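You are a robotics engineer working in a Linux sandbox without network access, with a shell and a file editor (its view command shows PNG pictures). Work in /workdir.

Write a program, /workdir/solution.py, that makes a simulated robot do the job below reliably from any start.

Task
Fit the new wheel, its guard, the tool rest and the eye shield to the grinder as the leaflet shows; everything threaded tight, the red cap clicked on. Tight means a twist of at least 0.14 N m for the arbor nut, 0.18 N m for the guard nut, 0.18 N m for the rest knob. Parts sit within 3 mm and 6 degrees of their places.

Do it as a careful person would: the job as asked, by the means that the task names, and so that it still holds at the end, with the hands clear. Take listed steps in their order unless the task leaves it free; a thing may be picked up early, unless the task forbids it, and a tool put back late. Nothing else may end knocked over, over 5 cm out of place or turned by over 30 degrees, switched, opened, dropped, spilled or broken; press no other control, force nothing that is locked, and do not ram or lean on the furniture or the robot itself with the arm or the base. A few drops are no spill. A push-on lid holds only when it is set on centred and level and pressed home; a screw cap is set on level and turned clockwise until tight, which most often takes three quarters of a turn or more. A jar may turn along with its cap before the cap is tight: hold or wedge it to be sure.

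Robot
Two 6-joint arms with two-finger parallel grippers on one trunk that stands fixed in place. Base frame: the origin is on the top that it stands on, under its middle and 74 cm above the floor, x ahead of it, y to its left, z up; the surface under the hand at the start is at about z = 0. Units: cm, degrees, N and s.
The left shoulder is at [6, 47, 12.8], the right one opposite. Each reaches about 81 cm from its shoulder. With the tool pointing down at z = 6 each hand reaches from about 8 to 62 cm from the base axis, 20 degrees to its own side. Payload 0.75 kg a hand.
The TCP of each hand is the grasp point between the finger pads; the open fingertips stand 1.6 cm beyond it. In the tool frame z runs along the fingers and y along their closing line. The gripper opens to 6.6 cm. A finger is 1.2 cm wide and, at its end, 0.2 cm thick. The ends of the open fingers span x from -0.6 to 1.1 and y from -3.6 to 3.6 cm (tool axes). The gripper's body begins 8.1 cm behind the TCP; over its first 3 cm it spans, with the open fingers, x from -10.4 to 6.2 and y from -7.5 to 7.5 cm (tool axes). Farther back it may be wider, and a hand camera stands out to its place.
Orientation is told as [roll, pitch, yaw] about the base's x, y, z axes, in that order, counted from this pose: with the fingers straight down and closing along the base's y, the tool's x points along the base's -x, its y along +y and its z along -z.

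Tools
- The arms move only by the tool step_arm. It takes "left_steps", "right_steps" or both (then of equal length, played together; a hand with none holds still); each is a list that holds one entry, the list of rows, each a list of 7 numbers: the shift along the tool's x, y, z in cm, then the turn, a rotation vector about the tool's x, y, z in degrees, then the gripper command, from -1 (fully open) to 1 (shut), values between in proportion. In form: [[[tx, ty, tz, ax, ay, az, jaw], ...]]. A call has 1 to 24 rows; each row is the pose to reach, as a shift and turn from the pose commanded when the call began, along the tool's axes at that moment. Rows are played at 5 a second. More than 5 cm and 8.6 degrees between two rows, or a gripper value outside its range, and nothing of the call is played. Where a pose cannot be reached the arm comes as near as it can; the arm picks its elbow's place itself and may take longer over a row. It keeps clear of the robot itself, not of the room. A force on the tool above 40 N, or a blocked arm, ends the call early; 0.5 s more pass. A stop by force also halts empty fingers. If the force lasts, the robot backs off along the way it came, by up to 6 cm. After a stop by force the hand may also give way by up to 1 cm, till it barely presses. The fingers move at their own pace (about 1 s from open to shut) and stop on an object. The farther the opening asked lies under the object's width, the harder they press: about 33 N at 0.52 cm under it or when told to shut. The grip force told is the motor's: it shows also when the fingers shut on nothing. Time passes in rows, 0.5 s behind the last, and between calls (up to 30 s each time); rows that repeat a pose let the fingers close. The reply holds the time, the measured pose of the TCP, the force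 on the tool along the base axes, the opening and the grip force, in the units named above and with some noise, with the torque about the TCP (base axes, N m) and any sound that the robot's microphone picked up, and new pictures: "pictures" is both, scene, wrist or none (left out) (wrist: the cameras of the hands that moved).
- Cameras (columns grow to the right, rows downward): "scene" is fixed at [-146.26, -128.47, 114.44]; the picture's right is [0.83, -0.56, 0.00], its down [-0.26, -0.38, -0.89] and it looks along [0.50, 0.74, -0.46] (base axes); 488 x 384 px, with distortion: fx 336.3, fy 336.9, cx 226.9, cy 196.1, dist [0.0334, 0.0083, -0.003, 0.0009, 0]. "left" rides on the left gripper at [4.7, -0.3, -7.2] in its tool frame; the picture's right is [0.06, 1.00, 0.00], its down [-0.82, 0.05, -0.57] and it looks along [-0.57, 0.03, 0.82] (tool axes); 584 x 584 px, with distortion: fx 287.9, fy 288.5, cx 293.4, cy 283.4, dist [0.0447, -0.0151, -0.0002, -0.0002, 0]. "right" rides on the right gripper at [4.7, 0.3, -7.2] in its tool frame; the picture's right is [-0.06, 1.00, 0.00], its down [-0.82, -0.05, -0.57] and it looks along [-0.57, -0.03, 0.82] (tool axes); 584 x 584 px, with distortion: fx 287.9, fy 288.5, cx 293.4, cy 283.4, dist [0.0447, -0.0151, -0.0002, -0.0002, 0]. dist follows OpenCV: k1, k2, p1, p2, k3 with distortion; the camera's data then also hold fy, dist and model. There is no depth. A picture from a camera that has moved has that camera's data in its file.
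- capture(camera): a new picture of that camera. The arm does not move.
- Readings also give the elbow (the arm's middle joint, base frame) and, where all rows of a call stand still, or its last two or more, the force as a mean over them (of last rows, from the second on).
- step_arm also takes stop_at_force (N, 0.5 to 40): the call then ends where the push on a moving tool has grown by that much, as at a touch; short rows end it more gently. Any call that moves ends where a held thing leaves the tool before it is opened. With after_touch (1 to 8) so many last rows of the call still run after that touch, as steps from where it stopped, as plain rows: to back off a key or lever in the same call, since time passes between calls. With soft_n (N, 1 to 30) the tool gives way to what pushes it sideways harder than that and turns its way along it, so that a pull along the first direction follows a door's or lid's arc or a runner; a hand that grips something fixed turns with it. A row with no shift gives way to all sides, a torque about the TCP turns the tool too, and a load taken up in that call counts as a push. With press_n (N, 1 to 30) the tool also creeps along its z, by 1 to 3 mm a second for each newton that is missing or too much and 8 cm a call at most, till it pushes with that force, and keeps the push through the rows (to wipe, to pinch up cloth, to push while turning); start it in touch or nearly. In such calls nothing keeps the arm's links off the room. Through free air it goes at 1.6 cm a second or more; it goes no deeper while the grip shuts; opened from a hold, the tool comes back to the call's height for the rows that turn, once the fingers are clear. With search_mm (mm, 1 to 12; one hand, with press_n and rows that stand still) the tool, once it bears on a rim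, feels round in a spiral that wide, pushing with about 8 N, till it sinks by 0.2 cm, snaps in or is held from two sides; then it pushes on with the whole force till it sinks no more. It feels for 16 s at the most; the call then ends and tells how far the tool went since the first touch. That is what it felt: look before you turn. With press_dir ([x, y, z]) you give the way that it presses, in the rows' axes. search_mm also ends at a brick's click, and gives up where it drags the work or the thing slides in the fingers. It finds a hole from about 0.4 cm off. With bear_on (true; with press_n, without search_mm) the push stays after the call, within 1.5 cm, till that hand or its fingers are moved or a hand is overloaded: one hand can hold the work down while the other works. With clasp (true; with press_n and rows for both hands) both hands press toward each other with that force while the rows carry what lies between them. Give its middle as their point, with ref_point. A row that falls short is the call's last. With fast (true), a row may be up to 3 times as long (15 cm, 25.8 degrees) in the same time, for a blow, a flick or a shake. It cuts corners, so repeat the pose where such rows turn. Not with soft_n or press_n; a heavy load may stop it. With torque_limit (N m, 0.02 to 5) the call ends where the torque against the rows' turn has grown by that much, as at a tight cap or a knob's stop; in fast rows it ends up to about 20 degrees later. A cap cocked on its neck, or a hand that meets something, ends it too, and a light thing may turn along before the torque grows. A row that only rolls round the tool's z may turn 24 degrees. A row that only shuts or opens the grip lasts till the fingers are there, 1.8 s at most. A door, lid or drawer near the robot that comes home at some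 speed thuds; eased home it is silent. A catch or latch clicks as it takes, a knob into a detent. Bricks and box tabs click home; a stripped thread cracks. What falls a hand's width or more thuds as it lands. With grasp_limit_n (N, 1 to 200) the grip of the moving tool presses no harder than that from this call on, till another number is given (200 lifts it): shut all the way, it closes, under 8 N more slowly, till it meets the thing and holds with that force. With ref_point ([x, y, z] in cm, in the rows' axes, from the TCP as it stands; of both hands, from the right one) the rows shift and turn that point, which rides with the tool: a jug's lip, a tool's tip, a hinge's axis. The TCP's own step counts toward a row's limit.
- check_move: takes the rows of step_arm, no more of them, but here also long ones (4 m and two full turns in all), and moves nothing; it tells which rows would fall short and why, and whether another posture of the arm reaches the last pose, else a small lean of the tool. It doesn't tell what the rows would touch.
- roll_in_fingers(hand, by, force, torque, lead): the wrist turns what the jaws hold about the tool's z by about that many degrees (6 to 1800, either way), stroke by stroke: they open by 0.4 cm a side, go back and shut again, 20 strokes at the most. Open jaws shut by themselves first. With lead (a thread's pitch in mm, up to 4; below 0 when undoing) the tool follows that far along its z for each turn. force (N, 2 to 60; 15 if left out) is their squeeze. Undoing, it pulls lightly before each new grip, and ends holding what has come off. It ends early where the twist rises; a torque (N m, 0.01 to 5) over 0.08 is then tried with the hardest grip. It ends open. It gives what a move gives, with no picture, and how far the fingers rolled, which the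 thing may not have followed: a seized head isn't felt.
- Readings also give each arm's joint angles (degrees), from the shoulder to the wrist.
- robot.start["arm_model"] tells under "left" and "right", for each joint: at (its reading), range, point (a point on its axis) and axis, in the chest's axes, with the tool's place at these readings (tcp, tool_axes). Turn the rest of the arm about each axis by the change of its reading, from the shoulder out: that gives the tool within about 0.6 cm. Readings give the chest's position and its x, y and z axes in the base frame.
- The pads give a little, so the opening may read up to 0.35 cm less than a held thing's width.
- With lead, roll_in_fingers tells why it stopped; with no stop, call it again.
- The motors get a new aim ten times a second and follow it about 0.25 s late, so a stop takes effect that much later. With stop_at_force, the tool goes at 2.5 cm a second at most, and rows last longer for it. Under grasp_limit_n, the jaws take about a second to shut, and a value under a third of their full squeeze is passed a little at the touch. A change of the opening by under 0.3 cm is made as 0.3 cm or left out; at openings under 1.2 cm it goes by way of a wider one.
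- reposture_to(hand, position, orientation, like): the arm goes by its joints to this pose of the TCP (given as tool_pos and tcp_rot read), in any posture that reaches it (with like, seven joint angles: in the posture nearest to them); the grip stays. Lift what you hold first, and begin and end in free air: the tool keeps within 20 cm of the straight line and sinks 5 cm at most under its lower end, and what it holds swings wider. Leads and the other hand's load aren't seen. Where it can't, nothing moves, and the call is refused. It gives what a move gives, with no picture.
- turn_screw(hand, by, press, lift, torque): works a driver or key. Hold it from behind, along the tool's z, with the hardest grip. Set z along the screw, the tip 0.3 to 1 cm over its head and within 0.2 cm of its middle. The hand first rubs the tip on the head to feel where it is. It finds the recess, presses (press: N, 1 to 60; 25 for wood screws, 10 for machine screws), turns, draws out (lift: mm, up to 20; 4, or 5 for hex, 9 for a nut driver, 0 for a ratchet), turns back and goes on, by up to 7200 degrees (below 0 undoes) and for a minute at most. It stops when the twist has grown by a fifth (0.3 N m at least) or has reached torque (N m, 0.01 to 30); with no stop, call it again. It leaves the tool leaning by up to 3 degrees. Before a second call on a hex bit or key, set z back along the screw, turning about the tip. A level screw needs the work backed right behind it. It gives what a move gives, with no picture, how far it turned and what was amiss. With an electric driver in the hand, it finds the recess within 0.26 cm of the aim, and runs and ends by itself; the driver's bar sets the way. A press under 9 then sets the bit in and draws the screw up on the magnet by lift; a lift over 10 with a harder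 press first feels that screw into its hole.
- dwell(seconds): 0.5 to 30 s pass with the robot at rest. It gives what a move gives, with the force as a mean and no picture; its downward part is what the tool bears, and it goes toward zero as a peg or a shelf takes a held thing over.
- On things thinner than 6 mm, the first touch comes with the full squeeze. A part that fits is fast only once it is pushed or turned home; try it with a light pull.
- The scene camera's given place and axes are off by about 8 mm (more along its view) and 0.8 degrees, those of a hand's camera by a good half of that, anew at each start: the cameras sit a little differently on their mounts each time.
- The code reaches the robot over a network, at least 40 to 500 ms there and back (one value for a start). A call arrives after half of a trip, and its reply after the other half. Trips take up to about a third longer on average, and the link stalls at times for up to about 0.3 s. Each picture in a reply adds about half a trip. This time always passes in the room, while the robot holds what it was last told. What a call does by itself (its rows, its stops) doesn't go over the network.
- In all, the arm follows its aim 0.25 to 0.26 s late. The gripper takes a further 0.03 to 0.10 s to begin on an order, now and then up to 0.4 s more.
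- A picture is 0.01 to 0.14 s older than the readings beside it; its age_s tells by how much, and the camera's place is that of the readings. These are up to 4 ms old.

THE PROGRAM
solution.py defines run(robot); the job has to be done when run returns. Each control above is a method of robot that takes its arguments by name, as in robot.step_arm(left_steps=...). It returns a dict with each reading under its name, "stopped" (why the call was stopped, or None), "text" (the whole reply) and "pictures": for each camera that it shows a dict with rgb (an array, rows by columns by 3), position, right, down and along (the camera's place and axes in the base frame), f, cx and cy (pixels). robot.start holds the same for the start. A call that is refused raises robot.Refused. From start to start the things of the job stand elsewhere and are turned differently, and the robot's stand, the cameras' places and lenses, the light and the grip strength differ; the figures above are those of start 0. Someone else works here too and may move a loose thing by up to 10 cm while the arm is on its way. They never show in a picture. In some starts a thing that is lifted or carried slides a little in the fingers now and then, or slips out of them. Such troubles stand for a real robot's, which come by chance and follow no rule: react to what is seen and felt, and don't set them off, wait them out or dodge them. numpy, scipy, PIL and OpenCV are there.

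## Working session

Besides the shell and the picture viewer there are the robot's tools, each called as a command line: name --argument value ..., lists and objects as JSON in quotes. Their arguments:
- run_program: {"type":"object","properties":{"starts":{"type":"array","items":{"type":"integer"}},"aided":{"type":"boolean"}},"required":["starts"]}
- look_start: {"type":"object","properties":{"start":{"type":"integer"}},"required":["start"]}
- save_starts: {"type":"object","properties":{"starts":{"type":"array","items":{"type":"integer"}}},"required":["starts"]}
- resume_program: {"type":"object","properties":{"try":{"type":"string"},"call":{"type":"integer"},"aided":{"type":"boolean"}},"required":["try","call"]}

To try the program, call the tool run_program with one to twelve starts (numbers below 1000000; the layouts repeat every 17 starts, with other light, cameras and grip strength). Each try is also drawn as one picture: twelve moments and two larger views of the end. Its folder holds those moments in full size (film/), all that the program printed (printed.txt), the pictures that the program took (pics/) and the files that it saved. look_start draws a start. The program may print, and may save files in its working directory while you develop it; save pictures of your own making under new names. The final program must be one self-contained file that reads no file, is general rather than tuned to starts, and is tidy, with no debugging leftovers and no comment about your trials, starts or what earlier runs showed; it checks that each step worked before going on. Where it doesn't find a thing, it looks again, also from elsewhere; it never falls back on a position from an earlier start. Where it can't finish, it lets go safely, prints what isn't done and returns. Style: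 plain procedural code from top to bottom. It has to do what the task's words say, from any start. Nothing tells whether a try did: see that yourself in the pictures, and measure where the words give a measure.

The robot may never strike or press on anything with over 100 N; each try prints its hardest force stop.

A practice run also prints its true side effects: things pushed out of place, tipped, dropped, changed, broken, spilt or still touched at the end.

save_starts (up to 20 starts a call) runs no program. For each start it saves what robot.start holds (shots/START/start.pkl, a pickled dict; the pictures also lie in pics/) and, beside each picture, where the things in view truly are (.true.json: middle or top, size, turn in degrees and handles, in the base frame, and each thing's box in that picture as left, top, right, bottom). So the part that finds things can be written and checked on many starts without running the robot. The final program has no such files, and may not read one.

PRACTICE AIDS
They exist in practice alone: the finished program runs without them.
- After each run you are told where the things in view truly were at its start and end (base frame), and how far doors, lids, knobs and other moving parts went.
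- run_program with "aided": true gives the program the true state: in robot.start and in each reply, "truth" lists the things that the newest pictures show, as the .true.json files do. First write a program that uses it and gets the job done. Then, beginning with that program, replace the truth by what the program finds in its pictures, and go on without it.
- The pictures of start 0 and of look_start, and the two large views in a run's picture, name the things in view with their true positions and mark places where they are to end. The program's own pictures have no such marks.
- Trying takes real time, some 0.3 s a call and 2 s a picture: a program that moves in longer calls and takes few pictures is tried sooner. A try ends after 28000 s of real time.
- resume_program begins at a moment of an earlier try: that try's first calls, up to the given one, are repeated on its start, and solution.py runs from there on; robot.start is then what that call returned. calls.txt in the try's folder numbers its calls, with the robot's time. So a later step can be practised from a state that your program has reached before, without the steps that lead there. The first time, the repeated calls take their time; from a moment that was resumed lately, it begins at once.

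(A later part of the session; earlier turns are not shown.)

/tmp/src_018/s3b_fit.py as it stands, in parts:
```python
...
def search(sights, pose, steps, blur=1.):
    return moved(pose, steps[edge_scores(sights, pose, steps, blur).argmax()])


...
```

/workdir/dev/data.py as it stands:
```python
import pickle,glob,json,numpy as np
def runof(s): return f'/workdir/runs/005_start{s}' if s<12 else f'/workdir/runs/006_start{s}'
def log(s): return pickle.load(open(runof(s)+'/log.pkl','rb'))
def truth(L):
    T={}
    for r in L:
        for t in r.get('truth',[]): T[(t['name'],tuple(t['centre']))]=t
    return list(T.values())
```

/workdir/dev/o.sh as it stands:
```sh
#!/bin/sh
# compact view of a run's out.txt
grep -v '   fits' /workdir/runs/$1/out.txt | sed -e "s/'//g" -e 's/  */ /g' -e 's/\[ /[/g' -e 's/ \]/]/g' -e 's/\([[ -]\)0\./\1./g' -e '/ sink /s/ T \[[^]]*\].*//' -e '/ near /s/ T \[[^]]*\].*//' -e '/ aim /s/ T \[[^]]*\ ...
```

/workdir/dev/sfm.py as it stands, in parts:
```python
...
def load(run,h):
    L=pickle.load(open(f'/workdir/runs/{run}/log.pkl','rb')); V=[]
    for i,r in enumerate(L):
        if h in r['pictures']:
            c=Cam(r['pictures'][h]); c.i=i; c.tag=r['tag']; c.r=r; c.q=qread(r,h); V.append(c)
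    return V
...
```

```bash
cd /workdir; sh dev/o.sh 020_start4 230 | awk '/===== wheel/{f=1} f' | head -90
```

```text
133 ===== wheel 3.62 left 30.0 [33.36 25.62 3.] l0.0 y0 939 94
136 close .58 .87 [33.27 25.71 3.] l0.0 y-0 true [33.4 25.6] z3.0 y-57 t0
137 close .55 .83 [33.25 25.68 3.] l0.0 y-0 true [33.4 25.6] z3.0 y-57 t0
139 near [-. -.06 .07] F [-3.2 1.7 1.5]
141 picked F [.8 -.8 -9.8] T [.04 -.09 -.11] w 4.9 [.15 . .03] rot [-.1 .1 .5]
142 ! step_arm stopped in row 14 (left hand): the held thing left the tool; the commanded pose is now the measured one
142 LOST left [40.42 -2.02 20.94] l0.4 y-47
147 search wheel [40.42 -2.02 20.94] 3 [] true [40.2 -2.0] z14.7 y-100 t0
152 search block [33.36 25.62 .] 3 [(0.62 [33.39 25.38 .] l0.0 y0) (0.27 [33.94 27.21 3.22] l119.6 y-173) (0.25 [33.6 27.21 3.13] l119.0 y-149)] true [33.5 25.5] z0.0 y-57 t0
155 search block [33.39 25.38 1.22] 3 [(0.45 [33.46 25.66 -.] l0.0 y-0) (0.18 [34.57 26.76 -.] l0.0 y-0) (0.14 [34.87 27.09 3.18] l111.7 y162)] true [33.5 25.5] z0.0 y-57 t0
168 search wheel [. . .] 24 [(0.22 [71.38 -11.61 -.] l0.0 y0) (0.21 [-6.15 -33.89 3.] l0.0 y0)] true [40.2 -2.0] z14.7 y-100 t0
172 search wheel [55. . .] 2 [] true [40.2 -2.0] z14.7 y-100 t0
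179 search wheel [6. 22. .] 3 [(0.16 [-7.58 31.05 3.] l0.0 y0) (0.14 [-9.51 33.25 3.33] l23.7 y1) (0.14 [-8.71 33.76 -.] l0.0 y-0)] true [40.2 -2.0] z14.7 y-100 t0
186 search wheel [6. -22. .] 3 [(0.23 [-5.8 -33.5 1.92] l16.7 y1) (0.2 [-11.13 -34.49 3.] l0.0 y0) (0.19 [-11.07 -16.04 -.] l0.0 y0)] true [40.2 -2.0] z14.7 y-100 t0
189 search wheel [54. -30. .] 3 [] true [40.2 -2.0] z14.7 y-100 t0
193 search wheel [54. 30. .] 3 [] true [40.2 -2.0] z14.7 y-100 t0
198 search wheel [20. -64. .] 3 [(0.22 [29.4 -79.89 3.] l0.0 y-0) (0.22 [.41 -67.15 3.] l0.0 y0) (0.21 [.22 -66.75 .] l0.0 y-0)] true [40.2 -2.0] z14.7 y-100 t0
202 search wheel [42. -62. .] 3 [(0.22 [37.32 -73.16 -.] l0.0 y-0) (0.22 [35.43 -70.68 3.] l0.0 y-0) (0.2 [35.67 -69.03 3.] l0.0 y0)] true [40.2 -2.0] z14.7 y-100 t0
207 search wheel [26. 48. .] 3 [(0.19 [40.85 69.33 3.] l0.0 y-0)] true [40.2 -2.0] z14.7 y-100 t0
212 search block [33.36 25.62 .] 3 [(0.63 [33.37 25.45 .] l0.0 y0) (0.27 [33.99 27.22 3.24] l119.8 y-173) (0.27 [34.29 26.81 3.32] l121.6 y177)] true [33.5 25.5] z0.0 y-57 t0
215 search block [33.37 25.45 1.22] 3 [(0.45 [33.43 25.65 -.] l0.0 y-0) (0.2 [34.36 26.42 2.82] l178.0 y-0) (0.18 [34.55 26.78 -.] l0.0 y-0)] true [33.5 25.5] z0.0 y-57 t0
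216 END 5 [block may be out of place wheel flange arbor nut sleeve sleeve sleeve hood guard nut guard nut guard nut tool rest knob spark guard eye shield cap] 1319
```

```bash
cd /workdir; for s in 0 8; do echo "## $s"; sh dev/o.sh 020_start$s 250 | grep -E 'LOST|search|back|END|no plan|no route' | grep -v 'guard back'; done
```

```text
## 0
105 search bush [27.29 -15.84 -.] 3 [(0.76 [27.83 -9.18 -.] l0.0 y0) (0.4 [28.71 -8.76 .98] l83.8 y-70) (0.4 [28.14 -9.04 1.03] l90.9 y-43)] true [28.7 -9.3] z0.0 y110 t0
110 search bush [27.83 -9.18 .75] 3 [(0.78 [27.99 -9.2 -.] l0.0 y0) (0.47 [27.91 -8.74 1.14] l94.5 y25) (0.47 [28.26 -8.85 1.13] l93.6 y-67)] true [28.7 -9.3] z0.0 y110 t0
139 LOST left [24.94 23.38 5.67] l0.3 y-0
144 search wheel [24.94 23.38 5.67] 3 [(0.73 [24.64 22.61 3.] l0.0 y0) (0.34 [24.84 21.82 -.] l0.0 y-0) (0.27 [23.45 21.59 -.] l0.0 y0)] true [25.3 22.6] z3.0 y-142 t0
147 search block [25.22 23.49 .] 3 [] true [25.9 23.4] z0.0 y-127 t0
543 search knob [14.15 -2.75 .] 3 [(0.79 [14.18 -2.74 .] l0.0 y31) (0.51 [15.61 -2.87 1.29] l87.3 y62) (0.24 [-3.94 -20.51 -.] l0.0 y-33)] true [14.9 -2.9] z0.0 y-59 t0
549 search knob [14.18 -2.74 1.38] 3 [(0.7 [14.31 -2.81 .] l0.0 y31) (0.43 [14.57 -1.51 1.35] l95.6 y172) (0.4 [14.05 -4.15 1.41] l95.3 y-7)] true [14.9 -2.9] z0.0 y-59 t0
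692 search block [25.22 23.49 .] 3 [(0.65 [25.19 23.4 .] l0.0 y-0) (0.4 [25.97 24.08 3.06] l170.4 y0) (0.33 [25.39 25.12 3.22] l122.3 y-157)] true [26.0 23.4] z0.0 y-127 t0
695 search block [25.19 23.4 1.22] 3 [(0.5 [25.26 23.52 -.] l0.0 y-0) (0.26 [26.32 24.35 3.01] l173.0 y0) (0.23 [24.62 24.85 3.53] l125.1 y-111)] true [26.0 23.4] z0.0 y-127 t0
696 END 20 [block may be out of place] 3797
## 8
204 LOST left [46.07 35.63 19.83] l0.2 y10
209 search wheel [46.07 35.63 19.83] 3 [(0.83 [46.43 31.08 -.] l0.0 y-0) (0.25 [46.22 32.85 3.] l0.0 y0) (0.18 [44.86 26.18 .] l0.0 y0)] true [45.5 31.6] z0.0 y-128 t0
212 search block [46.19 36.67 .] 3 [(0.67 [46.1 42.59 .] l0.0 y-0) (0.32 [46.92 42.41 3.14] l169.4 y-2) (0.3 [44.58 42.84 3.28] l121.5 y-67)] true [45.1 43.2] z0.0 y-124 t0
215 search block [46.1 42.59 1.22] 3 [(0.47 [46.07 42.75 -.] l0.0 y-0) (0.43 [46.19 42.97 -.25] l1.9 y3) (0.22 [47.31 43.57 3.] l174.2 y0)] true [45.1 43.2] z0.0 y-124 t0
222 LOST left [46.26 31.05 3.19] l0.6 y12
227 search wheel [46.26 31.05 3.19] 3 [(0.81 [46.3 30.48 -.] l0.0 y0) (0.24 [45.83 31.32 3.] l0.0 y-0) (0.18 [50.03 34.6 -.] l0.0 y0)] true [45.4 31.0] z0.0 y-134 t0
234 LOST left [46.11 30.31 4.32] l0.1 y12
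239 search wheel [46.11 30.31 4.32] 3 [(0.8 [46.24 30.06 -.] l0.0 y-0) (0.26 [46.61 30.83 3.] l0.0 y0) (0.24 [45.79 30.85 3.] l0.0 y0)] true [45.4 30.6] z0.0 y-139 t0
268 search flange [36.48 15.69 -.] 3 [(0.86 [38.96 8.2 -.] l0.0 y0) (0.72 [38.92 8.16 .48] l178.9 y-0) (0.4 [39.05 9.43 2.18] l111.5 y105)] true [38.3 8.6] z0.0 y-168 t0
271 search flange [38.96 8.2 .34] 3 [(0.79 [38.92 8.2 -.] l0.0 y-0) (0.71 [38.91 8.2 .62] l179.8 y-0) (0.27 [39.19 5.24 -.] l0.0 y-0)] true [38.3 8.6] z0.0 y-168 t0
807 search block [46.19 36.67 .] 3 [(0.65 [46.11 42.6 .] l0.0 y-0) (0.31 [47.05 42.47 3.03] l170.2 y-0) (0.29 [44.88 43.06 3.37] l126.2 y-76)] true [45.1 43.2] z0.0 y-124 t0
810 search block [46.11 42.6 1.22] 3 [(0.49 [46.07 42.69 -.] l0.0 y0) (0.24 [46.11 44.04 3.12] l172.0 y-0) (0.19 [47.29 43.38 2.94] l174.4 y0)] true [45.1 43.2] z0.0 y-124 t0
811 END 20 [block may be out of place] 4115
```

```bash
cd /workdir; for s in 12 13 14 15 16 0 11 1 3 4 7 8; do echo "## $s"; sh dev/o.sh 020_start$s 170 | awk '/=====/{k=$3" "$4} /LOST|no plan|no route|refused|down False|missing|  !/{print k": "$0} /picked/{g=$0} /=====.*True/{print}' | grep -v 'torque\|click\|snap\|left the tool\|missing \[\]'; done
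```

```text
## 12
503 ===== knob 7.96 left 50.0 [24.34 8.33 .] l0.0 y-55 True 2764 139
574 ===== spark guard 4.87 left -30.0 [8.04 5.43 .] l0.0 y-56 True 3131 150
## 13
56 ===== collar 6.12 left 35.0 [25.04 -6.13 -.] l0.0 y-12 True 689 107
flange .34: 163 down False
sleeve 2.45: 236 down False
hood 1.08: 297 LOST right [27.68 -15.3 3.29] l0.2 y-86
## 14
57 ===== guard back 4.62 left 10.0 [50.06 10.53 -.] l0.0 y134 True 693 84
bush .01: 148 down False
wheel 3.85: 171 LOST left [35.12 -6.74 19.98] l0.9 y-47
wheel 3.85: 171 down False
flange 1.32: 188 LOST left [29.63 44.83 3.47] l0.2 y84
flange 1.32: 212 down False
guard nut: 495 LOST right [16.27 -32.19 12.77] l6.6 y88
504 ===== guard nut 15.45 right 140.0 [22.58 -35.08 1.53] l179.1 y0 True 2771 168
525 ===== guard nut .0 left 50.0 [29.23 15.15 1.22] l90.4 y-50 True 2851 174
guard nut: 534 LOST left [30.12 13.98 22.65] l92.0 y-52
## 15
584 ===== spark guard 4.48 right .0 [17.28 -8.78 .] l0.0 y-166 True 3109 143
## 16
bearing .67: 30 down False
flange 1.03: 163 down False
sleeve 2.42: 265 down False
sleeve 2.42: 270 down False
521 ===== tool rest 3.57 right -20.0 [7.92 -29.26 .] l0.0 y96 True 2859 136
534 ===== tool rest 3.61 right -20.0 [16.14 -31.11 -.] l0.0 y88 True 2930 154
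622 ===== spark guard 6.51 right -30.0 [24.77 -2.91 -.] l0.0 y7 True 3361 168
## 0
wheel 3.57: 139 LOST left [24.94 23.38 5.67] l0.3 y-0
flange .99: 181 down False
605 ===== spark guard 4.37 right 10.0 [42.18 -40.68 -.] l0.0 y162 True 3480 162
## 11
collar .78: 74 down False
collar .78: 79 down False
flange 1.72: 103 down False
sleeve 1.03: 246 down False
621 ===== spark guard 5.64 right -20.0 [24.89 -52.08 -.] l0.0 y-105 True 3449 153
## 1
120 ===== wheel 5.2 left 10.0 [49.52 13.03 3.] l0.0 y-0 True 916 89
eye shield: 625 LOST right [18.39 -10.18 17.86] l0.1 y58
635 ===== eye shield 5.95 right -.0 [10.83 -5.8 1.17] l89.9 y142 True 3463 150
655 ===== eye shield 5.61 right -.0 [16.71 -22.6 1.28] l89.6 y-58 True 3549 163
673 ===== eye shield 5.52 right -.0 [14.59 -20.17 1.22] l89.7 y-107 True 3629 176
693 ===== eye shield 4.86 right -65.0 [13.2 -16.79 1.26] l89.7 y172 True 3708 186
## 3
guard back: 51 down False
bush .5: 119 down False
bush .5: 124 down False
bush .5: 129 down False
sleeve 2.41: 256 down False
634 ===== spark guard 5.83 right 30.0 [27.28 -50.84 -.] l0.0 y-63 True 3487 149
## 4
guard back: 54 down False
bush .59: 122 down False
wheel 3.62: 142 LOST left [40.42 -2.02 20.94] l0.4 y-47
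## 7
567 ===== spark guard 7.24 right -30.0 [20.38 -40.01 -.] l0.0 y153 True 3136 151
## 8
bush .55: 142 down False
bush .55: 147 down False
bush .55: 152 down False
bush .55: 157 down False
bush .55: 162 down False
bush .55: 167 down False
wheel 3.75: 204 LOST left [46.07 35.63 19.83] l0.2 y10
wheel 3.75: 222 LOST left [46.26 31.05 3.19] l0.6 y12
wheel 3.75: 234 LOST left [46.11 30.31 4.32] l0.1 y12
708 ===== spark guard 6.67 right -30.0 [18.81 -35.39 -.] l0.0 y-99 True 3794 180
769 ===== cap 7.39 right -40.0 [49.51 -6.45 .] l0.0 y-84 True 3986 199
```

```bash
cd /workdir; cat dev/nuts.py; cat dev/z.py; cat /tmp/sh.py; cat dev/f.py; cat dev/load.py
```

```text
import re,sys
# finishing strokes: yaw of the nut relative to its last, H = torque stop at that limit
for run in sys.argv[1:]:
    cur=None; out=[]
    for l in open(f'/workdir/runs/{run}/out.txt'):
        if '=====' in l: kind=' '.join(l.split()[2:4])[:9]
        if ' swing ' in l: cur=[kind,[],l.split()[2:4]]; out.append(cur)
        if ' turned ' in l:
            w=l.split(); m=re.search(r' y(-?\d+) t',l); g=re.search(r' g ([\d.]+)',l)
            cur[1].append((int(w[2]),float(w[3]),int(w[4])-int(w[5]),float(w[6]),'HALT' in l,int(m.group(1)) if m else None,float(g.group(1))))
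    for k,S,sw in out:
        ys=[s[5] for s in S if s[5] is not None]; end=ys[-1] if ys else 0
        i=next((j for j,s in enumerate(S) if s[4] or s[2]<=80 and j>2),len(S)-1)
        print(run[4:],k,f'g{S[-1][6]:.0f} n{len(S)}',' '.join((f"{(s[5]-end+180)%360-180}" if s[5] is not None else '?')+(f"H{s[3]:.2f}"[:5].replace('H0','H') if s[4] else '') for s in S[max(0,i-1):]))
exec(open('/workdir/dev/load.py').read())
# z.py size run/file.pkl ... : zoomed overlays of the fitted part in both views
S=int(sys.argv[1]); rows=[]
for f in sys.argv[2:]:
    d=pickle.load(open('/workdir/runs/'+f+'.pkl','rb')); scene['fitted']=d['fitted']; scene['grinder']=d['grinder']; T=[(SHAPES[d['kind']],d['pose'])]
    for v in d['views']:
        px=project(v,d['pose'][0]+SHAPES[d['kind']]['edges'][:,:3]@d['pose'][1].T); c=(px.min(0)+px.max(0))/2; r=int((px.max(0)-px.min(0)).max()*.6+22); c=c.astype(int)
        im=zoom(v,(c[0]-r,c[1]-r,c[0]+r,c[1]+r),S/(2*r),.65,0,[(project(v,visible_edges(v,assembly(),T)[0]),(0,255,0)),(project(v,visible_edges(v,T,assembly())[0]),(0,0,255))])
        im=cv2.resize(im,(S,S))[::-1,::-1].copy(); cv2.putText(im,f.split('/')[-1],(4,14),0,.5,(255,255,255),1); rows.append(im)
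c=max(2,1700//S//2*2)
while len(rows)%c and len(rows)>c: rows.append(rows[0]*0)
cv2.imwrite('/tmp/m.png',np.vstack([np.hstack(rows[i:i+c]) for i in range(0,len(rows),c)]))
exec(open('/workdir/dev/f.py').read())
rows=[]
for a in sys.argv[2:]:
    run,n=a.split(':'); n,*m=n.split('@')
    d=pickle.load(open(f'runs/{run}/search{int(n):03d}.pkl','rb')); restore(f'runs/{run}/scene{int(n):03d}.pkl')
    pose=d['found'][0][1] if not m and d['found'] else upright(*[float(x) for x in m[0].split(',')])
    V=d['views']; V=(V+V+V)[:3]
    rows.append((V,d['kind'],pose,a[9:]+(' %.2f'%d['found'][0][0] if d['found'] else '')))
showfits(rows,int(sys.argv[1]))
exec(open('/workdir/dev/load.py').read())
def showfits(rows,S=250,cols=6):
    ims=[]
    for V,kind,pose,label in rows:
        c=pose[0]+pose[1]@weight_centre(SHAPES[kind]); rad=np.linalg.norm(SHAPES[kind]['edges'][:,:3]-weight_centre(SHAPES[kind]),axis=1).max()
        for v in V:
            px=project(v,c[None])[0].astype(int); r=int(rad*288/norm(c-v['pose'][0])*1.3+4)
            im=cv2.resize(zoom(v,(px[0]-r,px[1]-r,px[0]+r,px[1]+r),S/(2*r),.6,0,[(project(v,visible_edges(v,[(SHAPES[kind],pose)],(),2.)[0]),(0,0,255))]),(S,S))[::-1,::-1].copy(); cv2.putText(im,label,(4,14),0,.45,(255,255,255),1); ims.append(im)
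    while len(ims)%cols and len(ims)>cols: ims.append(ims[0]*0)
    cv2.imwrite('/tmp/m.png',np.vstack([np.hstack(ims[i:i+cols]) for i in range(0,len(ims),cols)]))
import sys,glob,pickle,time
sys.path.insert(0,'/workdir/dev')
for _f in sorted(glob.glob('/workdir/src/[st]*.py')): exec(compile(open(_f).read(),_f,'exec'))
np.set_printoptions(precision=2,suppress=True,linewidth=200)
from data import log as loadlog, runof
from mont import mont
TRUTH=pickle.load(open('/workdir/dev/truth.pkl','rb'))
def views_of(L,tags=None):
    V=[]; last=None
    for i,r in enumerate(L):
        if 'left_joint angles' in r: last=r
        for h in HANDS:
            if h in r['pictures'] and (tags is None or r['tag'] in tags):
                v=make_view(h,read_joints(last,h),float(last[h+'_gripper_width']),r['pictures'][h]); v['tag']=r['tag']; v['i']=i; V.append(v)
    return V
def bgr(v): return v['rgb'][...,::-1].copy()
def usecal(s): calibration.update(pickle.load(open(f'/workdir/dev/cal{s}.pkl','rb')))
def zoom(v,box,k,gamma=.6,grid=20,draw=None):
    im=bgr(v) if isinstance(v,dict) else v
    x0,y0,x1,y1=[int(b) for b in box]
    im=cv2.warpAffine(im,np.float32([[k,0,-x0*k+(k-1)/2],[0,k,-y0*k+(k-1)/2]]),(int((x1-x0)*k),int((y1-y0)*k)),flags=cv2.INTER_CUBIC)
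    im=(255*(im/255.)**gamma).astype(np.uint8)
    f=lambda p:(np.asarray(p,float)-[x0,y0])*k+(k-1)/2
    if grid:
        for x in range(-(-x0//grid)*grid,x1,grid):
            for y in range(-(-y0//grid)*grid,y1,grid): cv2.circle(im,tuple(int(round(c)) for c in f((x,y))),1,(0,255,0),-1)
            cv2.putText(im,str(x),(int(f((x,0))[0])-12,10),0,.35,(0,255,0),1)
        for y in range(-(-y0//grid)*grid,y1,grid): cv2.putText(im,str(y),(0,int(f((0,y))[1])+4),0,.35,(0,255,0),1)
    for pts,col in draw or []:
        for p in f(np.reshape(pts,(-1,2))):
            if 0<=p[0]<im.shape[1]-1 and 0<=p[1]<im.shape[0]-1: cv2.circle(im,(int(p[0]*16),int(p[1]*16)),10,col,-1,cv2.LINE_AA,4)
    return im
def tri(obs):
    A=np.zeros((3,3)); b=np.zeros(3)
    for v,uv in obs:
        d=v['pose'][1]@local_rays(v,[uv])[0]; d/=norm(d); P=np.eye(3)-np.outer(d,d); A+=P; b+=P@v['pose'][0]
    X=np.linalg.solve(A,b); return X,np.array([norm(project(v,X)-uv) for v,uv in obs]).round(1)
def overlay(v,things,box=None,k=2,others=(),gamma=.7,grid=0,spacing=3,size=None):
    p,t=visible_edges(v,things,others,spacing); px=project(v,p)
    if box is None:
        if not len(px): px=np.array([[292.,292]])
        c=(px.min(0)+px.max(0))/2; r=(px.max(0)-px.min(0)).max()/2*1.15+6; box=(c[0]-r,c[1]-r,c[0]+r,c[1]+r)
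    if size: k=size/(int(box[2])-int(box[0]))
    im=zoom(v,box,k,gamma,grid,[(px,(0,255,0))])
    return im
def parfit(build,p0,views,free=None,viewspread=None,iters=(3,2,1.5,1.5,1.5),sd=.15,others=()):
    """build(p)->things; fits dict p (keys in free) with optional per-view camera corrections"""
    p=dict(p0); keys=list(free or p)
    def allpts(p): 
        T=build(p); return np.vstack([o+m['edges'][:,:3]@R.T for m,(o,R) in T]),T
    from scipy.spatial import cKDTree
    for reach in iters:
        P,T=allpts(p); D=[]
        for k in keys:
            for e in (1e-5,-1e-5,1e-7):
                Q,_=allpts({**p,k:p[k]+e})
                if Q.shape==P.shape: D.append((Q-P)/e); break
            else: D.append(np.zeros_like(P)); print('topology',k)
        D=np.stack(D,-1); tree=cKDTree(P); n=len(keys); N=n+6*len(views); rows=[]
        for i,v in enumerate(views):
            pts,tg=visible_edges(v,T,others,2.5)
            if not len(pts): continue
            px,nr=edge_normals(v,pts,tg); S=np.einsum('ni,nik->nk',nr,pixel_slopes(v,pts,v['pose'][0])); J=np.zeros((len(pts),N))
            J[:,:n]=np.einsum('ni,nik->nk',S[:,:3],D[tree.query(pts)[1]]); J[:,n+6*i:n+6*i+6]=-S
            rows.append((J,*edge_peaks(v,px,nr,reach+1)))
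        J,O,W=[np.vstack(c) for c in zip(*rows)]
        pri=np.r_[[sd*(20 if k.startswith(('yaw','a_')) else 1) for k in keys],np.tile(viewspread if viewspread is not None else [1e-4]*6,len(views))]
        so=np.r_[np.zeros(n),np.concatenate([pose_error(v['pose'],v.setdefault('pose0',v['pose'])) for v in views])]; x=np.zeros(N)
        for blur in np.maximum(np.array([.6,.6,.45,.45,.35,.35])*reach,.6):
            m=O-(J@x)[:,None]; sh=W*np.exp(-.5*(m/blur)**2); ag=sh.max(1).mean(); sh/=sh.sum(1,keepdims=True)+.25
            A=J.T@(J*sh.sum(1)[:,None])/(2*blur)**2+np.diag(1/pri**2); x+=np.linalg.solve(A,J.T@(sh*m).sum(1)/(2*blur)**2-(so+x)/pri**2)
        for i,k in enumerate(keys): p[k]+=x[i]
        for i,v in enumerate(views): v['pose']=moved(v['pose'],x[n+6*i:n+6*i+6])
    s=np.sqrt(np.diag(np.linalg.inv(A)))
    print('agree',round(ag,3),' '.join(f'{k}={p[k]:.2f}'+(f'(?{s[i]:.2f})' if s[i]>.04 and not k.startswith(('yaw','a_')) else '') for i,k in enumerate(keys)))
    return p
NAME={'guard back':'guard back','shaft collar':'collar','wheel flange':'flange','wheel bush':'bush','new grinding wheel':'wheel','guard sleeve':'sleeve','guard hood':'hood','tool rest':'tool rest','spark guard':'spark guard','eye shield':'eye shield','arbor nut':'arbor nut','guard nut':'guard nut','peg board':'peg board','post cap':'cap','rest knob':'knob','motor bearing':'bearing','wheel block':'block'}
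def true_parts(T):
    out=[]
    for t in T:
        n=NAME.get(t['name'])
        if n:
            m=SHAPES[n]; R=rot_z(t['yaw']+90); c=(m['low']+m['high'])/2
            out.append((n,(np.array([*(np.array(t['centre'])-R@c)[:2],t['foot_top_z'][0]]),R)))
    return out
import os
ALIGN=pickle.load(open('/workdir/dev/align.pkl','rb')) if os.path.exists('/workdir/dev/align.pkl') else {}
GP=pickle.load(open('/workdir/dev/gp.pkl','rb')); LP=pickle.load(open('/workdir/dev/lp.pkl','rb'))
def aligned(s): return [(n,compose(ALIGN[s],p)) for n,p in true_parts(TRUTH[s])]
import json
def restore(f):
    d=pickle.load(open(f,'rb')); calibration.update(d['cal']); table_tone.update(d['tone']); arms.update(d['arms']); scene.update(d['scene']); scene['fixed']=ROBOT+[(globals()[n],p) for n,p in d['scene']['fixed']]
def picview(run,name,reply):
    j=json.load(open(f'/workdir/runs/{run}/pics/{name}.json')); j['rgb']=cv2.imread(f'/workdir/runs/{run}/pics/{name}.png')[...,::-1].copy(); h=name.split('_')[1]
    return make_view(h,read_joints(reply,h),float(reply[h+'_gripper_width']),j)
def say(*a): print(*a)
def keepviews(*a,**k): pass
def shots(*a,**k): pass
def truth(*a): return ''
def forces(*a): return ''
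LADDER=False; CALLS=[]
def pp(pose,rel=None):
    if rel is not None: return f'{pose[0]-rel[0]} rot {vec_of(pose[1]@rel[1].T).round(1)}'
    return f'{pose[0]} l{lean_of(pose):.1f} y{yaw_of(pose):.0f}'
def searched(*a): pass
```

```bash
cd /workdir; for r in 018 020; do for d in runs/${r}_start*; do s=${d##*/}; awk '/=====/{f=($3=="wheel")} f&&/=====|picked|LOST|measured|near/' $d/out.txt | sed -e 's/  */ /g' -e 's/\[ /[/g' -e 's/\([[ -]\)0\./\1./g' | awk -v s=$s '/=====/{printf "\n%s %s t%s ",s,$5,$6; n=0} /near/{near=$3" "$4" "$5} /picked/{match($0,/w [0-9.]+ g [0-9.]+/); printf "near%s %s ", near, substr($0,RSTART,RLENGTH)} /LOST/{printf " LOST z%s",$6} /measured/{if(n++==0) printf " m %s %s %s %s %s %s",$4,$5,$6,$7,$8,$9}'; done; done; echo
```

```text
018_start0 left t30.0  m stopped in row 6 (left hand): LOST z5.62]
018_start1 left t.0 near[-.05 -.03 -.02] w 5.04 g 22.0 
018_start1 right t.0 near[-.07 -.02 -.02] w 5.11 g 21.5  m [-. . -.12 -.17 .02 .
018_start10 left t20.0 near[-.08 -.04 -.05] w 5.07 g 32.2  m [.02 -.04 -. -3.11 -2.02 .01]
018_start11 left t30.0  m stopped in row 6 (left hand): LOST z5.92]
018_start2 left t10.0 near[.02 -.01 .01] w 5.01 g 29.6  m [. -.05 -.04 .02 -.04 -.
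018_start3 left t30.0 
018_start3 left t30.0 near[.05 .07 .04] w 4.86 g 22.3  m [.08 -.05 -.5 1.18 -1.47 .
018_start5 left t10.0 near[.01 .04 .06] w 5.02 g 30.2  m [-.03 -.08 -.03 -.47 -.09 .
018_start6 left t20.0 near[.03 .04 -.02] w 5.11 g 33.3  m [.01 -.06 .06 -.19 .37 -.
018_start7 left t10.0 near[.1 .04 -.05] w 5.0 g 32.5  m [-.04 -.06 -.17 -.42 .14 .
018_start8 left t30.0 near[-.02 -.07 -.19] w 5.15 g 32.3  m [.07 -.03 -.1 -1.8 -1.39 -.01]
018_start9 left t10.0 near[.06 .01 -. w 5.11 g 32.8  m [.06 -.02 .01 -.42 -.26 .
020_start0 left t30.0  m stopped in row 5 (left hand): LOST z5.67]
020_start0 left t30.0 near[-. -.02 .02] w 4.97 g 30.7  m [-.04 .02 -.29 1.46 -.08 .
020_start1 left t10.0 near[.05 .1 -.01] w 5.11 g 21.8 
020_start1 right t.0 near[-. -. -.01] w 5.08 g 22.4  m [-.03 -.07 -.05 -.03 .05 .
020_start11 left t30.0 near[-.04 .07 -.1 w 5.13 g 23.0  m [.07 -.06 -.23 1.31 -.14 .
020_start12 left t10.0 near[-.04 -.03 -.09] w 5.09 g 32.9  m [-.04 -.1 -.14 -.48 -.35 .
020_start13 left t20.0 near[-.01 -.01 -.03] w 5.12 g 33.1  m [.09 -.11 -.18 -2.16 -2.88 -.01]
020_start14 left t30.0 near[.01 -.05 .03] w 4.96 g 23.2  m stopped in row 4 (left hand): LOST z19.98]
020_start15 left t30.0 near[-.06 -.03 -.02] w 5.12 g 32.8  m [-.2 -.05 -.68 2.66 .34 .01]
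020_start16 left t30.0 near[.04 -.01 .05] w 4.87 g 28.7  m [-.12 .08 -.34 .93 -.54 -.
020_start3 left t30.0 
020_start3 left t30.0 near[.05 .03 .04] w 5.09 g 23.0  m [.04 -.04 .27 -1.5 -.35 -.
020_start4 left t30.0 near[-. -.06 .07] w 4.9 g 27.4  m stopped in row 14 (left hand): LOST z20.94]
020_start7 left t10.0 near[-.07 -.04 -.01] w 5.04 g 33.4  m [.02 -.12 -.01 -.3 -.42 .
020_start8 left t30.0 near[.09 . -.09] w 4.97 g 30.6  m stopped in row 5 (left hand): LOST z19.83]
020_start8 left t30.0  m stopped in row 6 (left hand): LOST z3.19]
020_start8 left t30.0  m stopped in row 8 (left hand): LOST z4.32]
020_start8 left t30.0 near[.02 -.01 -.03] w 4.84 g 30.1  m [. . -.33 1.36 -1.36 -.
```

```bash
cd /workdir; cat src/s2b_hand.py; cat > /tmp/a6.py <<'E'
import re,glob,collections
T=collections.defaultdict(lambda:[0,0]); 
for f in sorted(glob.glob('/workdir/runs/0[12][80]_start*/out.txt')):
    if '010' in f or '028' in f: continue
    cur=None
    for l in open(f):
        m=re.match(r'\d+ ===== (.*?) ([\d.]+) (left|right) (-?[\d.]+) \[.*\] l([\d.]+)',l)
        if m: cur=(m[1],abs(round(float(m[4]))),float(m[5])>8); w=None; T[cur][0]+=1
        m=re.search(r'picked.* w ([\d.]+) g ([\d.]+)',l)
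        if m: w=m.groups()
        if 'LOST' in l and cur[0]!='wheel': T[cur][1]+=1; print(f.split('/')[-2],cur,w,l.strip())
K=collections.defaultdict(list)
for (k,t,fl),(n,s) in sorted(T.items()):
    if not fl: K[k].append(f'{t}:{s}/{n}')
for k in K: print(k,*K[k])
E
python /tmp/a6.py; sh dev/o.sh 020_start15 200 | awk '/=====/{f=($3=="wheel")} f'
```

```text
# ----------------------------------------------------------------------------- shape of the hand

# Sections of a finger along the tool's z: z, far x, near x, inner y, outer y (from half the opening).
FINGER = np.array([[1.56, -.14, .9, 0., .02], [.5, -.52, 1.14, .1, .41], [-.6, -.91, 1.36, .21, .89], [-1.8, -1.33, 1.6, .33, 1.42],
                   [-3., -1.75, 1.84, .44, 1.95], [-4.2, -2.18, 2.16, .56, 2.31], [-5.4, -2.6, 2.55, .68, 2.7], [-8.1, -2., 2., .8, 2.75]])
FINGER_CORNERS = np.array([[[x, y, z] for x, y in ((far, inner), (near, inner), (near, outer), (far, outer))] for z, far, near, inner, outer in FINGER])
FINGER_FACES = np.unique(ConvexHull(FINGER_CORNERS.reshape(-1, 3)).equations.round(4), axis=0)
FINGERTIP = np.array([.38, 0., 1.56])


def behind_fingers(view, points, margin=.1):
    """Which points the view's own fingers hide."""
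    origin, axes = view['tool']
    hidden = np.zeros(len(points), bool)
    for side in (-1, 1):
        ends = (np.vstack([points, view['pose'][0]]) - origin) @ axes * (1, side, 1) - (0, view['opening'] / 2, 0)
        outside = ends @ FINGER_FACES[:, :3].T + FINGER_FACES[:, 3] - margin
        start, change = outside[:-1], outside[-1] - outside[:-1] + 1e-9
        enters, leaves = np.where(change < 0, -start / change, 0).max(1), np.where(change > 0, -start / change, 1).min(1)
        hidden |= np.maximum(enters, 0) < np.minimum(leaves, 1)
    return hidden
018_start1 ('guard back', 20, False) None 42 LOST right [55.26 -8.98  4.56] l0.2 y-144
018_start1 ('arbor nut', 0, False) ('2.88', '21.9') 204 LOST right [ 40.16 -22.2   20.06] l0.6 y54
018_start2 ('guard back', 20, False) None 44 LOST left [35.7  24.91  5.  ] l0.2 y-0
018_start3 ('guard back', 30, False) None 47 LOST left [40.66 20.37  5.1 ] l0.4 y-35
018_start3 ('hood', 30, False) None 311 LOST right [ 41.1  -24.97   5.02] l0.6 y2
018_start3 ('guard nut', 40, False) None 343 LOST right [ 50.17 -35.08   3.27] l0.1 y-72
018_start3 ('guard nut', 10, False) None 532 LOST right [ 48.49 -36.36   5.29] l0.3 y0
018_start3 ('guard nut', 10, False) ('2.38', '22.9') 609 LOST right [36.17 -9.57 17.18] l6.7 y18
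018_start5 ('flange', 20, False) None 150 LOST left [34.48 18.66  3.66] l0.0 y-156
018_start5 ('guard nut', 40, False) None 540 LOST left [40.68 14.85  4.05] l0.1 y-108
018_start5 ('eye shield', 0, False) None 745 LOST left [24.14 43.2   4.64] l0.2 y35
018_start7 ('guard nut', 40, False) ('2.45', '33.4') 437 LOST left [29.51 12.09 17.23] l2.5 y-33
018_start7 ('guard nut', 40, False) None 449 LOST right [ 39.64 -34.46   2.73] l0.4 y108
018_start7 ('guard nut', 0, False) ('2.43', '33.0') 603 LOST left [15.45  6.96 25.94] l0.6 y144
018_start8 ('flange', 30, False) ('4.28', '33.0') 90 LOST right [40.43 -2.82 25.86] l0.6 y47
020_start1 ('eye shield', 10, False) ('1.68', '22.0') 625 LOST right [ 18.39 -10.18  17.86] l0.1 y58
020_start13 ('hood', 30, False) None 297 LOST right [ 27.68 -15.3    3.29] l0.2 y-86
020_start14 ('flange', 30, False) None 188 LOST left [29.63 44.83  3.47] l0.2 y84
020_start14 ('guard nut', 30, False) ('2.48', '25.4') 495 LOST right [ 16.27 -32.19  12.77] l6.6 y88
020_start14 ('guard nut', 50, True) ('2.48', '25.7') 534 LOST left [30.12 13.98 22.65] l92.0 y-52
arbor nut 0:1/2 10:0/1 20:0/8 30:0/8 40:0/1
bearing 10:0/5 20:0/14 30:0/6
bush 0:0/2 10:0/3 20:0/12 30:0/6 40:0/1 50:0/1
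cap 10:0/17 20:0/4 30:0/3 40:0/1 50:0/2
collar 10:0/5 20:0/16 30:0/5 35:0/1
eye shield 0:1/4 10:1/8 20:0/5 30:0/3
flange 10:0/2 20:1/16 30:2/27 40:0/2
guard back 10:0/1 20:2/13 30:1/14
guard nut 0:1/5 10:2/15 20:0/8 30:1/18 40:4/18 50:0/3
hood 0:0/1 20:0/4 30:2/15 40:0/1
knob 0:0/1 10:0/14 20:0/2 40:0/1 50:0/1
sleeve 0:0/1 10:0/8 20:0/11 30:0/14 40:0/23
spark guard 0:0/3 10:0/13 20:0/9 30:0/6
tool rest 0:0/1 10:0/2 20:0/11 30:0/5
wheel 0:0/3 10:0/7 20:0/3 30:0/18
140 ===== wheel 3.64 left 30.0 [28.39 27.53 3.] l0.0 y0 941 95
143 close .55 .8 [28.36 27.56 3.] l0.0 y-0 true [28.1 27.3] z3.0 y-92 t0
144 close .57 .78 [28.37 27.51 3.] l0.0 y-0 true [28.1 27.3] z3.0 y-92 t0
146 near [-.06 -.03 -.02] F [-.5 -1.2 4.1]
148 picked F [2.1 -1. -9.9] T [.04 -.08 -.08] w 5.12 [-.04 . -.05] rot [-.1 .2 -.1]
152 measured .41 [-.2 -.05 -.68 2.66 .34 .01] [40.37 -1.62 18.33] l3.7 y-48 true [40.2 -1.8] z17.1 y-142 t7
152 aim [-.24 .18 3.53] rot [3.6 .6 -.2] F [9.3 -11.4 -.1]
154 measured .44 [.02 .04 .02 .46 -.68 .] [40.59 -1.65 19.03] l1.2 y-48 true [40.4 -1.8] z18.2 y-142 t4
154 aim [-.01 .15 4.23] rot [1.1 -.6 -.2] F [8.6 -10.8 -1.6]
154 floor .0
155 sink 18.45 [-.01 .06 3.55] F [7.9 -10.7 -1.1]
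156 sink 17.4 [-.01 .11 2.52] F [7.3 -8.5 -3.4]
157 measured .56 [.06 .21 .13 1.51 -.87 -.01] [40.65 -1.48 17.3] l2.2 y-48 true [40.4 -1.8] z16.6 y-142 t3
158 sink 16.85 [.05 .11 1.78] F [8.4 -11.1 -3.2]
159 sink 15.8 [-.02 .1 1.14] F [5.7 -6.3 -3.7]
160 sink 15.1 [-. .14 .6] F [3.3 -4.4 -1.5]
161 sink 14.7 [.05 .03 .27] F [1.4 -.6 5.8]
162 sink 14.7 [.07 -.04 .29] F [.8 -.9 8.]
163 sink 14.7 [.06 -.05 .28] F [1.4 -1.9 9.7]
164 sink 14.7 [.05 -.04 .28] F [1.1 -1.4 8.4]
164 down True
166 seen .63 [.03 .06 -.06] rot [-.3 -.3 -.] true [40.3 -2.0] z14.7 y-142 t0
166 STEP 5 wheel 1026
```

```bash
cd /workdir; cat > /tmp/a7.py <<'E'
import re,glob,pickle,numpy as np
np.set_printoptions(precision=2,suppress=True)
for f in sorted(glob.glob('/workdir/runs/0[12][890]_start*/out.txt')):
    if '010' in f or '028' in f or '029' in f: continue
    L=open(f).read().split('\n')
    try: C=pickle.load(open(f.replace('out.txt','calls.pkl'),'rb'))
    except: continue
    for i,l in enumerate(L):
        m=re.match(r'\d+ (?:=====|####) (\D*)',l)
        if m: cur=m[1]; tl=l.split('[')[0].split()[-1]
        if 'LOST' in l and 'left the tool' in L[i-1]:
            n=int(l.split()[0]); h=l.split()[2]
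            if n>len(C): continue
            a,b=C[n-2][4],C[n-1][4]
            before=[x for x in L[:i] if ' close ' in x][-1]; after=[x for x in L[i:] if 'true [' in x][:1]
            g=lambda x:re.search(r'true (\[.*?\].*?t\d+)',x)[1] if 'true [' in x else ''
            print(f.split('/')[-2][:3],f.split('start')[-1][:2],cur[:10],tl,'w',a[h+'_gripper_width'],b[h+'_gripper_width'],'z',a[h+'_tool_pos'][2],b[h+'_tool_pos'][2],'row',re.search(r'row (\d+)',L[i-1])[1],'dt %.1f'%(b['time']-a['time']),g(before),'->',g(after[0]) if after else '')
E
python /tmp/a7.py
```

```text
018 0/ wheel  30.0 w 5.08 0.0 z 5.79 8.44 row 6 dt 2.5 [25.9, 23.5] z3.0 y-127 t0 -> 
018 1/ guard back 20.0 w 4.65 0.0 z 2.4 6.95 row 9 dt 2.8 [54.8, -9.0] z0.0 y126 t0 -> [54.5, -9.5] z0.0 y128 t0Traceback (most recent call last):
  File "/tmp/a7.py", line 17, in <module>
    print(f.split('/')[-2][:3],f.split('start')[-1][:2],cur[:10],tl,'w',a[h+'_gripper_width'],b[h+'_gripper_width'],'z',a[h+'_tool_pos'][2],b[h+'_tool_pos'][2],'row',re.search(r'row (\d+)',L[i-1])[1],'dt %.1f'%(b['time']-a['time']),g(before),'->',g(after[0]) if after else '')
                                                                        ~^^^^^^^^^^^^^^^^^^^^
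KeyError: 'right_gripper_width'
```

```bash
cd /workdir; sed -i "s/a,b=C\[n-2\]\[4\],C\[n-1\]\[4\]/a,b=[c[4] for c in C[:n-1] if h+'_gripper_width' in c[4]][-1],C[n-1][4]/" /tmp/a7.py; python /tmp/a7.py
```

```text
018 0/ wheel  30.0 w 5.08 0.0 z 5.79 8.44 row 6 dt 2.5 [25.9, 23.5] z3.0 y-127 t0 -> 
018 1/ guard back 20.0 w 4.65 0.0 z 2.4 6.95 row 9 dt 2.8 [54.8, -9.0] z0.0 y126 t0 -> [54.5, -9.5] z0.0 y128 t0
018 1/ arbor nut  0.0 w 2.83 0.0 z 19.97 21.9 row 5 dt 3.4 [25.2, -32.6] z0.0 y-69 t0 -> 
018 11 wheel  30.0 w 5.1 0.0 z 5.77 8.65 row 6 dt 2.5 [33.2, 31.6] z3.0 y-124 t0 -> 
018 2/ guard back 20.0 w 4.71 0.0 z 2.46 7.52 row 9 dt 2.9 [38.2, 23.5] z0.0 y-90 t0 -> [38.0, 24.2] z0.0 y-91 t0
018 3/ guard back 30.0 w 4.7 0.0 z 2.38 7.5 row 10 dt 3.2 [40.7, 17.5] z0.0 y-125 t0 -> [41.6, 18.8] z0.0 y-122 t0
018 3/ hood  30.0 w 4.34 0.0 z 6.94 11.99 row 10 dt 3.1 [44.9, -23.0] z0.0 y-89 t0 -> [41.4, -24.2] z0.0 y-93 t0
018 3/ guard nut  40.0 w 2.5 0.0 z 2.41 5.69 row 8 dt 2.5 [51.1, -37.3] z0.0 y163 t0 -> [31.8, -32.3] z0.0 y-54 t0
018 3/ guard nut  10.0 w 2.42 0.0 z 1.96 7.26 row 9 dt 2.9 [50.1, -36.4] z-0.8 y150 t44 -> [50.5, -37.5] z-0.8 y152 t44
018 5/ flange  20.0 w 4.32 0.0 z 2.22 5.9 row 7 dt 2.6 [33.4, 17.9] z0.0 y-3 t0 -> [33.7, 18.0] z0.0 y-2 t0
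018 5/ guard nut  40.0 w 2.48 0.0 z 2.79 6.89 row 9 dt 3.0 [39.7, 12.0] z0.0 y-47 t0 -> [40.5, 13.6] z0.0 y-44 t0
018 5/ eye shield 0.0 w 1.67 0.0 z 4.9 9.55 row 9 dt 2.9 [23.2, 39.9] z0.0 y-56 t0 -> [21.9, 39.8] z0.0 y-60 t0
018 7/ guard nut  40.0 w 2.43 0.0 z 1.4 4.08 row 7 dt 2.4 [39.2, -33.7] z0.0 y-118 t0 -> [39.4, -34.2] z0.0 y-118 t0
018 7/ guard nut  0.0 w 2.43 0.0 z 7.93 28.13 row 7 dt 2.7 [16.5, 3.4] z0.0 y68 t0 -> [10.6, 5.7] z0.0 y98 t180
018 8/ flange  30.0 w 4.28 0.0 z 7.22 27.74 row 16 dt 4.8 [15.0, 16.7] z0.0 y-46 t0 -> [36.3, 15.8] z0.0 y-177 t0
019 3/ spark guar 47(-26)>-35 w 2.03 0.0 z 8.47 11.7 row 16 dt 4.4 [28.6, -45.0] z-1.5 y170 t93 -> [22.9, -45.1] z-1.5 y144 t92
019 3/ spark guar -16(-26)>55 w 2.69 0.0 z 2.38 4.63 row 5 dt 2.0 [22.9, -45.1] z-1.5 y144 t92 -> [22.9, -44.6] z-1.5 y149 t92
019 3/ spark guar -17(-26)>55 w 2.69 0.0 z 2.43 4.64 row 5 dt 1.9 [22.9, -44.6] z-1.5 y149 t92 -> [23.3, -44.1] z-1.5 y164 t92
019 3/ spark guar -36(-26)>50 w 2.72 0.0 z 2.11 5.2 row 6 dt 2.3 [23.3, -44.1] z-1.5 y164 t92 -> [21.4, -43.4] z-1.5 y179 t92
019 3/ spark guar -37(-26)>50 w 2.77 0.0 z 2.06 5.18 row 6 dt 2.3 [21.4, -43.4] z-1.5 y179 t92 -> [18.8, -43.2] z-1.5 y-158 t92
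019 3/ wheel  2251 w 4.94 0.0 z 6.03 8.88 row 5 dt 2.1 [52.1, 36.1] z3.0 y-102 t0 -> [51.9, 35.6] z3.0 y-103 t0
019 4/ spark guar 28(27)>-45 w 2.46 0.0 z 2.09 1.3 row 5 dt 1.6 [11.3, 25.3] z-1.5 y24 t92 -> [45.5, 29.3] z0.0 y-104 t0
019 5/ flange  892 w 4.29 0.0 z 1.67 7.73 row 10 dt 3.6 [25.0, 19.9] z0.0 y146 t0 -> [25.1, 20.3] z0.0 y142 t0
019 9/ spark guar 4(-25)>60 w 2.6 0.0 z 2.38 4.58 row 5 dt 1.9 [13.1, -33.8] z-1.5 y-156 t92 -> [12.5, -34.1] z-1.5 y-155 t92
019 9/ spark guar 9(-26)>60 w 2.6 0.0 z 2.34 4.41 row 5 dt 1.9 [12.5, -34.1] z-1.5 y-155 t92 -> [11.8, -34.6] z-1.5 y-155 t92
019 9/ spark guar 8(-26)>60 w 2.6 0.0 z 2.33 4.51 row 5 dt 1.9 [11.8, -34.6] z-1.5 y-155 t92 -> [11.2, -34.9] z-1.5 y-155 t92
020 0/ wheel  30.0 w 5.06 0.0 z 5.81 8.55 row 5 dt 2.4 [25.9, 23.5] z3.0 y-127 t0 -> [25.3, 22.6] z3.0 y-142 t0
020 1/ eye shield 10.0 w 1.68 0.0 z 10.62 22.69 row 5 dt 2.3 [17.7, -12.7] z0.0 y-26 t0 -> [11.7, -9.6] z-3.6 y-38 t90
020 13 hood  30.0 w 4.36 0.0 z 6.86 10.18 row 7 dt 2.6 [28.4, -17.2] z0.0 y-177 t0 -> [28.3, -17.2] z0.0 y-178 t0
020 14 wheel  30.0 w 4.96 0.0 z 23.37 22.97 row 4 dt 2.4 [43.8, 32.7] z3.0 y-113 t0 -> [35.2, -7.0] z14.7 y174 t0
020 14 flange  30.0 w 4.32 0.0 z 1.84 5.4 row 7 dt 2.6 [30.2, 44.8] z0.0 y-124 t0 -> [30.3, 44.8] z0.0 y-123 t0
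020 14 guard nut  -30.0 w 2.48 0.0 z 7.49 14.74 row 6 dt 2.5 [13.3, -35.4] z0.0 y106 t0 -> [22.6, -35.1] z0.0 y44 t180
020 14 guard nut  50.0 w 2.48 0.0 z 6.91 22.64 row 6 dt 2.7 [30.2, 15.6] z-0.4 y-50 t90 -> [31.9, 12.6] z0.0 y-132 t0
020 4/ wheel  30.0 w 4.9 0.0 z 11.55 23.73 row 14 dt 4.2 [33.4, 25.6] z3.0 y-57 t0 -> [40.2, -2.0] z14.7 y-100 t0
020 8/ wheel  30.0 w 4.97 0.0 z 10.95 22.33 row 5 dt 2.5 [45.2, 37.2] z3.0 y-112 t0 -> [45.5, 31.6] z0.0 y-128 t0
020 8/ wheel  30.0 w 5.04 0.0 z 2.8 5.89 row 6 dt 2.6 [45.5, 31.6] z0.0 y-128 t0 -> [45.4, 31.0] z0.0 y-134 t0
020 8/ wheel  30.0 w 5.0 0.0 z 2.84 7.09 row 8 dt 2.9 [45.4, 31.0] z0.0 y-134 t0 -> [45.4, 30.6] z0.0 y-139 t0
```

```bash
cd /workdir; sh dev/o.sh 020_start8 170 | awk '/=====/{f=($3=="bush")} f' | grep -v ' aim \| floor' | head -70
```

```text
127 ===== bush .55 right 20.0 [17.08 -18.15 -.] l0.0 y-0 916 90
130 close .67 .72 [17. -18.18 -.] l0.0 y0 true [16.7 -18.2] z0.0 y-85 t0
131 close .57 .71 [16.95 -18.18 -.] l0.0 y0 true [16.7 -18.2] z0.0 y-85 t0
133 near [. .06 -.06] F [-.3 2.3 4.3]
135 picked F [-1.4 -.6 -4.6] T [.18 .02 .11] w 2.34 [-.04 . -.08] rot [-.2 -.3 -.1]
139 measured .71 [.13 .12 -.14 .58 -.34 .] [40.9 -2.4 19.92] l1.0 y47 true [40.3 -2.1] z19.8 y-38 t0
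140 sink 18.45 [-.11 .08 3.45] F [6.2 8.9 4.2]
141 sink 17.4 [.04 -.06 3.04] F [7.3 9. 1.9]
142 measured .69 [. . -.01 .11 -.03 .] [40.89 -2.39 17.86] l0.8 y48 true [40.3 -2.1] z17.7 y-37 t0
142 down False
144 measured .69 [. .01 . .28 -.07 .] [40.88 -2.36 19.16] l0.0 y48 true [40.3 -2.1] z19.1 y-37 t1
145 sink 18.45 [-.02 .03 3.37] F [5.6 8.5 4.5]
146 sink 17.4 [-.07 -.04 3.05] F [4.8 5.2 -.3]
147 measured .68 [-.01 -.01 . -.09 .07 -.] [40.75 -2.39 17.88] l0.4 y48 true [40.2 -2.1] z17.8 y-37 t1
147 down False
149 measured .65 [-.01 -. .02 .11 -.13 .] [40.71 -2.44 19.36] l0.2 y47 true [40.2 -2.1] z19.2 y-38 t1
150 sink 18.45 [.02 .01 3.75] F [4.5 5. 4.]
151 sink 17.4 [.01 -.05 3.] F [7.2 9. 1.6]
152 measured .72 [.03 .02 -.05 -.06 . -.] [40.9 -2.35 17.78] l0.5 y47 true [40.3 -2.1] z17.7 y-37 t1
152 down False
154 measured .69 [-.01 -. .02 .1 -.07 .] [40.76 -2.35 19.37] l0.1 y48 true [40.2 -2.1] z19.3 y-37 t1
155 sink 18.45 [-.02 .05 3.64] F [2.9 6.3 3.4]
156 sink 17.4 [.07 -.01 3.02] F [4.1 7. 2.1]
157 measured .69 [. -. -.01 -.02 .09 -.] [40.91 -2.35 17.86] l0.6 y48 true [40.3 -2.1] z17.8 y-37 t1
157 down False
159 measured .68 [-.01 -. .01 .06 -.17 .] [40.84 -2.35 19.34] l0.2 y48 true [40.3 -2.0] z19.2 y-37 t1
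160 sink 18.45 [.01 .07 3.84] F [3.1 6.5 4.5]
161 sink 17.4 [.04 -.16 3.08] F [8.2 12. 5.2]
162 measured .69 [.01 -. -.01 -.16 .16 -.] [40.86 -2.46 17.89] l0.1 y48 true [40.3 -2.2] z17.8 y-37 t1
162 down False
164 measured .69 [-.01 -. .02 .12 -.15 .] [40.82 -2.41 19.42] l0.2 y47 true [40.3 -2.1] z19.3 y-37 t1
165 sink 18.45 [-.01 .04 3.6] F [4.5 6.8 3.9]
166 sink 17.4 [.05 -.11 3.06] F [7.4 8.5 3.9]
167 measured .69 [.01 . -.03 -.15 .04 -.] [40.92 -2.39 17.87] l0.4 y48 true [40.3 -2.1] z17.8 y-37 t1
167 down False
173 put [.11 .2 .15] F [2.4 9. 10.6] T [-.17 .15 .] w 2.32
174 ===== bush 1.08 left 30.0 [26.12 14.23 .] l0.0 y-168 1083 100
178 close .71 .82 [26.04 13.98 -.] l0.0 y-168 true [25.2 14.2] z0.0 y-13 t0
179 close .66 .76 [26.04 14.01 -.] l0.0 y-168 true [25.2 14.2] z0.0 y-13 t0
181 near [.01 .14 -.02] F [2.1 -1.2 2.]
183 picked F [-1. .2 -3.4] T [-.13 -.12 .05] w 2.32 [-.02 . -.11] rot [-.3 .3 -.1]
187 measured .69 [.14 -.14 -.13 -.21 -.31 .] [40.85 -2.35 18.99] l0.2 y-48 true [40.3 -2.0] z18.8 y107 t1
188 sink 18.45 [-.16 .03 4.02] F [6.9 -10.1 3.4]
189 sink 17.4 [.02 .05 3.01] F [2.8 -3.5 2.]
190 measured .69 [.03 -.03 -.02 -.31 -.23 .] [40.91 -2.34 17.78] l0.8 y-48 true [40.3 -1.9] z17.6 y107 t0
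191 sink 15.58 [.07 -. 1.18] F [3.3 -3.7 4.4]
192 sink 15.1 [.07 -.02 .42] F [2.8 -2.9 4.7]
193 sink 14.7 [.07 -.02 .05] F [4.2 -5. 8.1]
193 down True
195 seen .74 [.01 .01 .03] rot [-.1 -.5 -.] true [40.3 -2.0] z14.7 y107 t0
195 STEP 4 bush 1158
```

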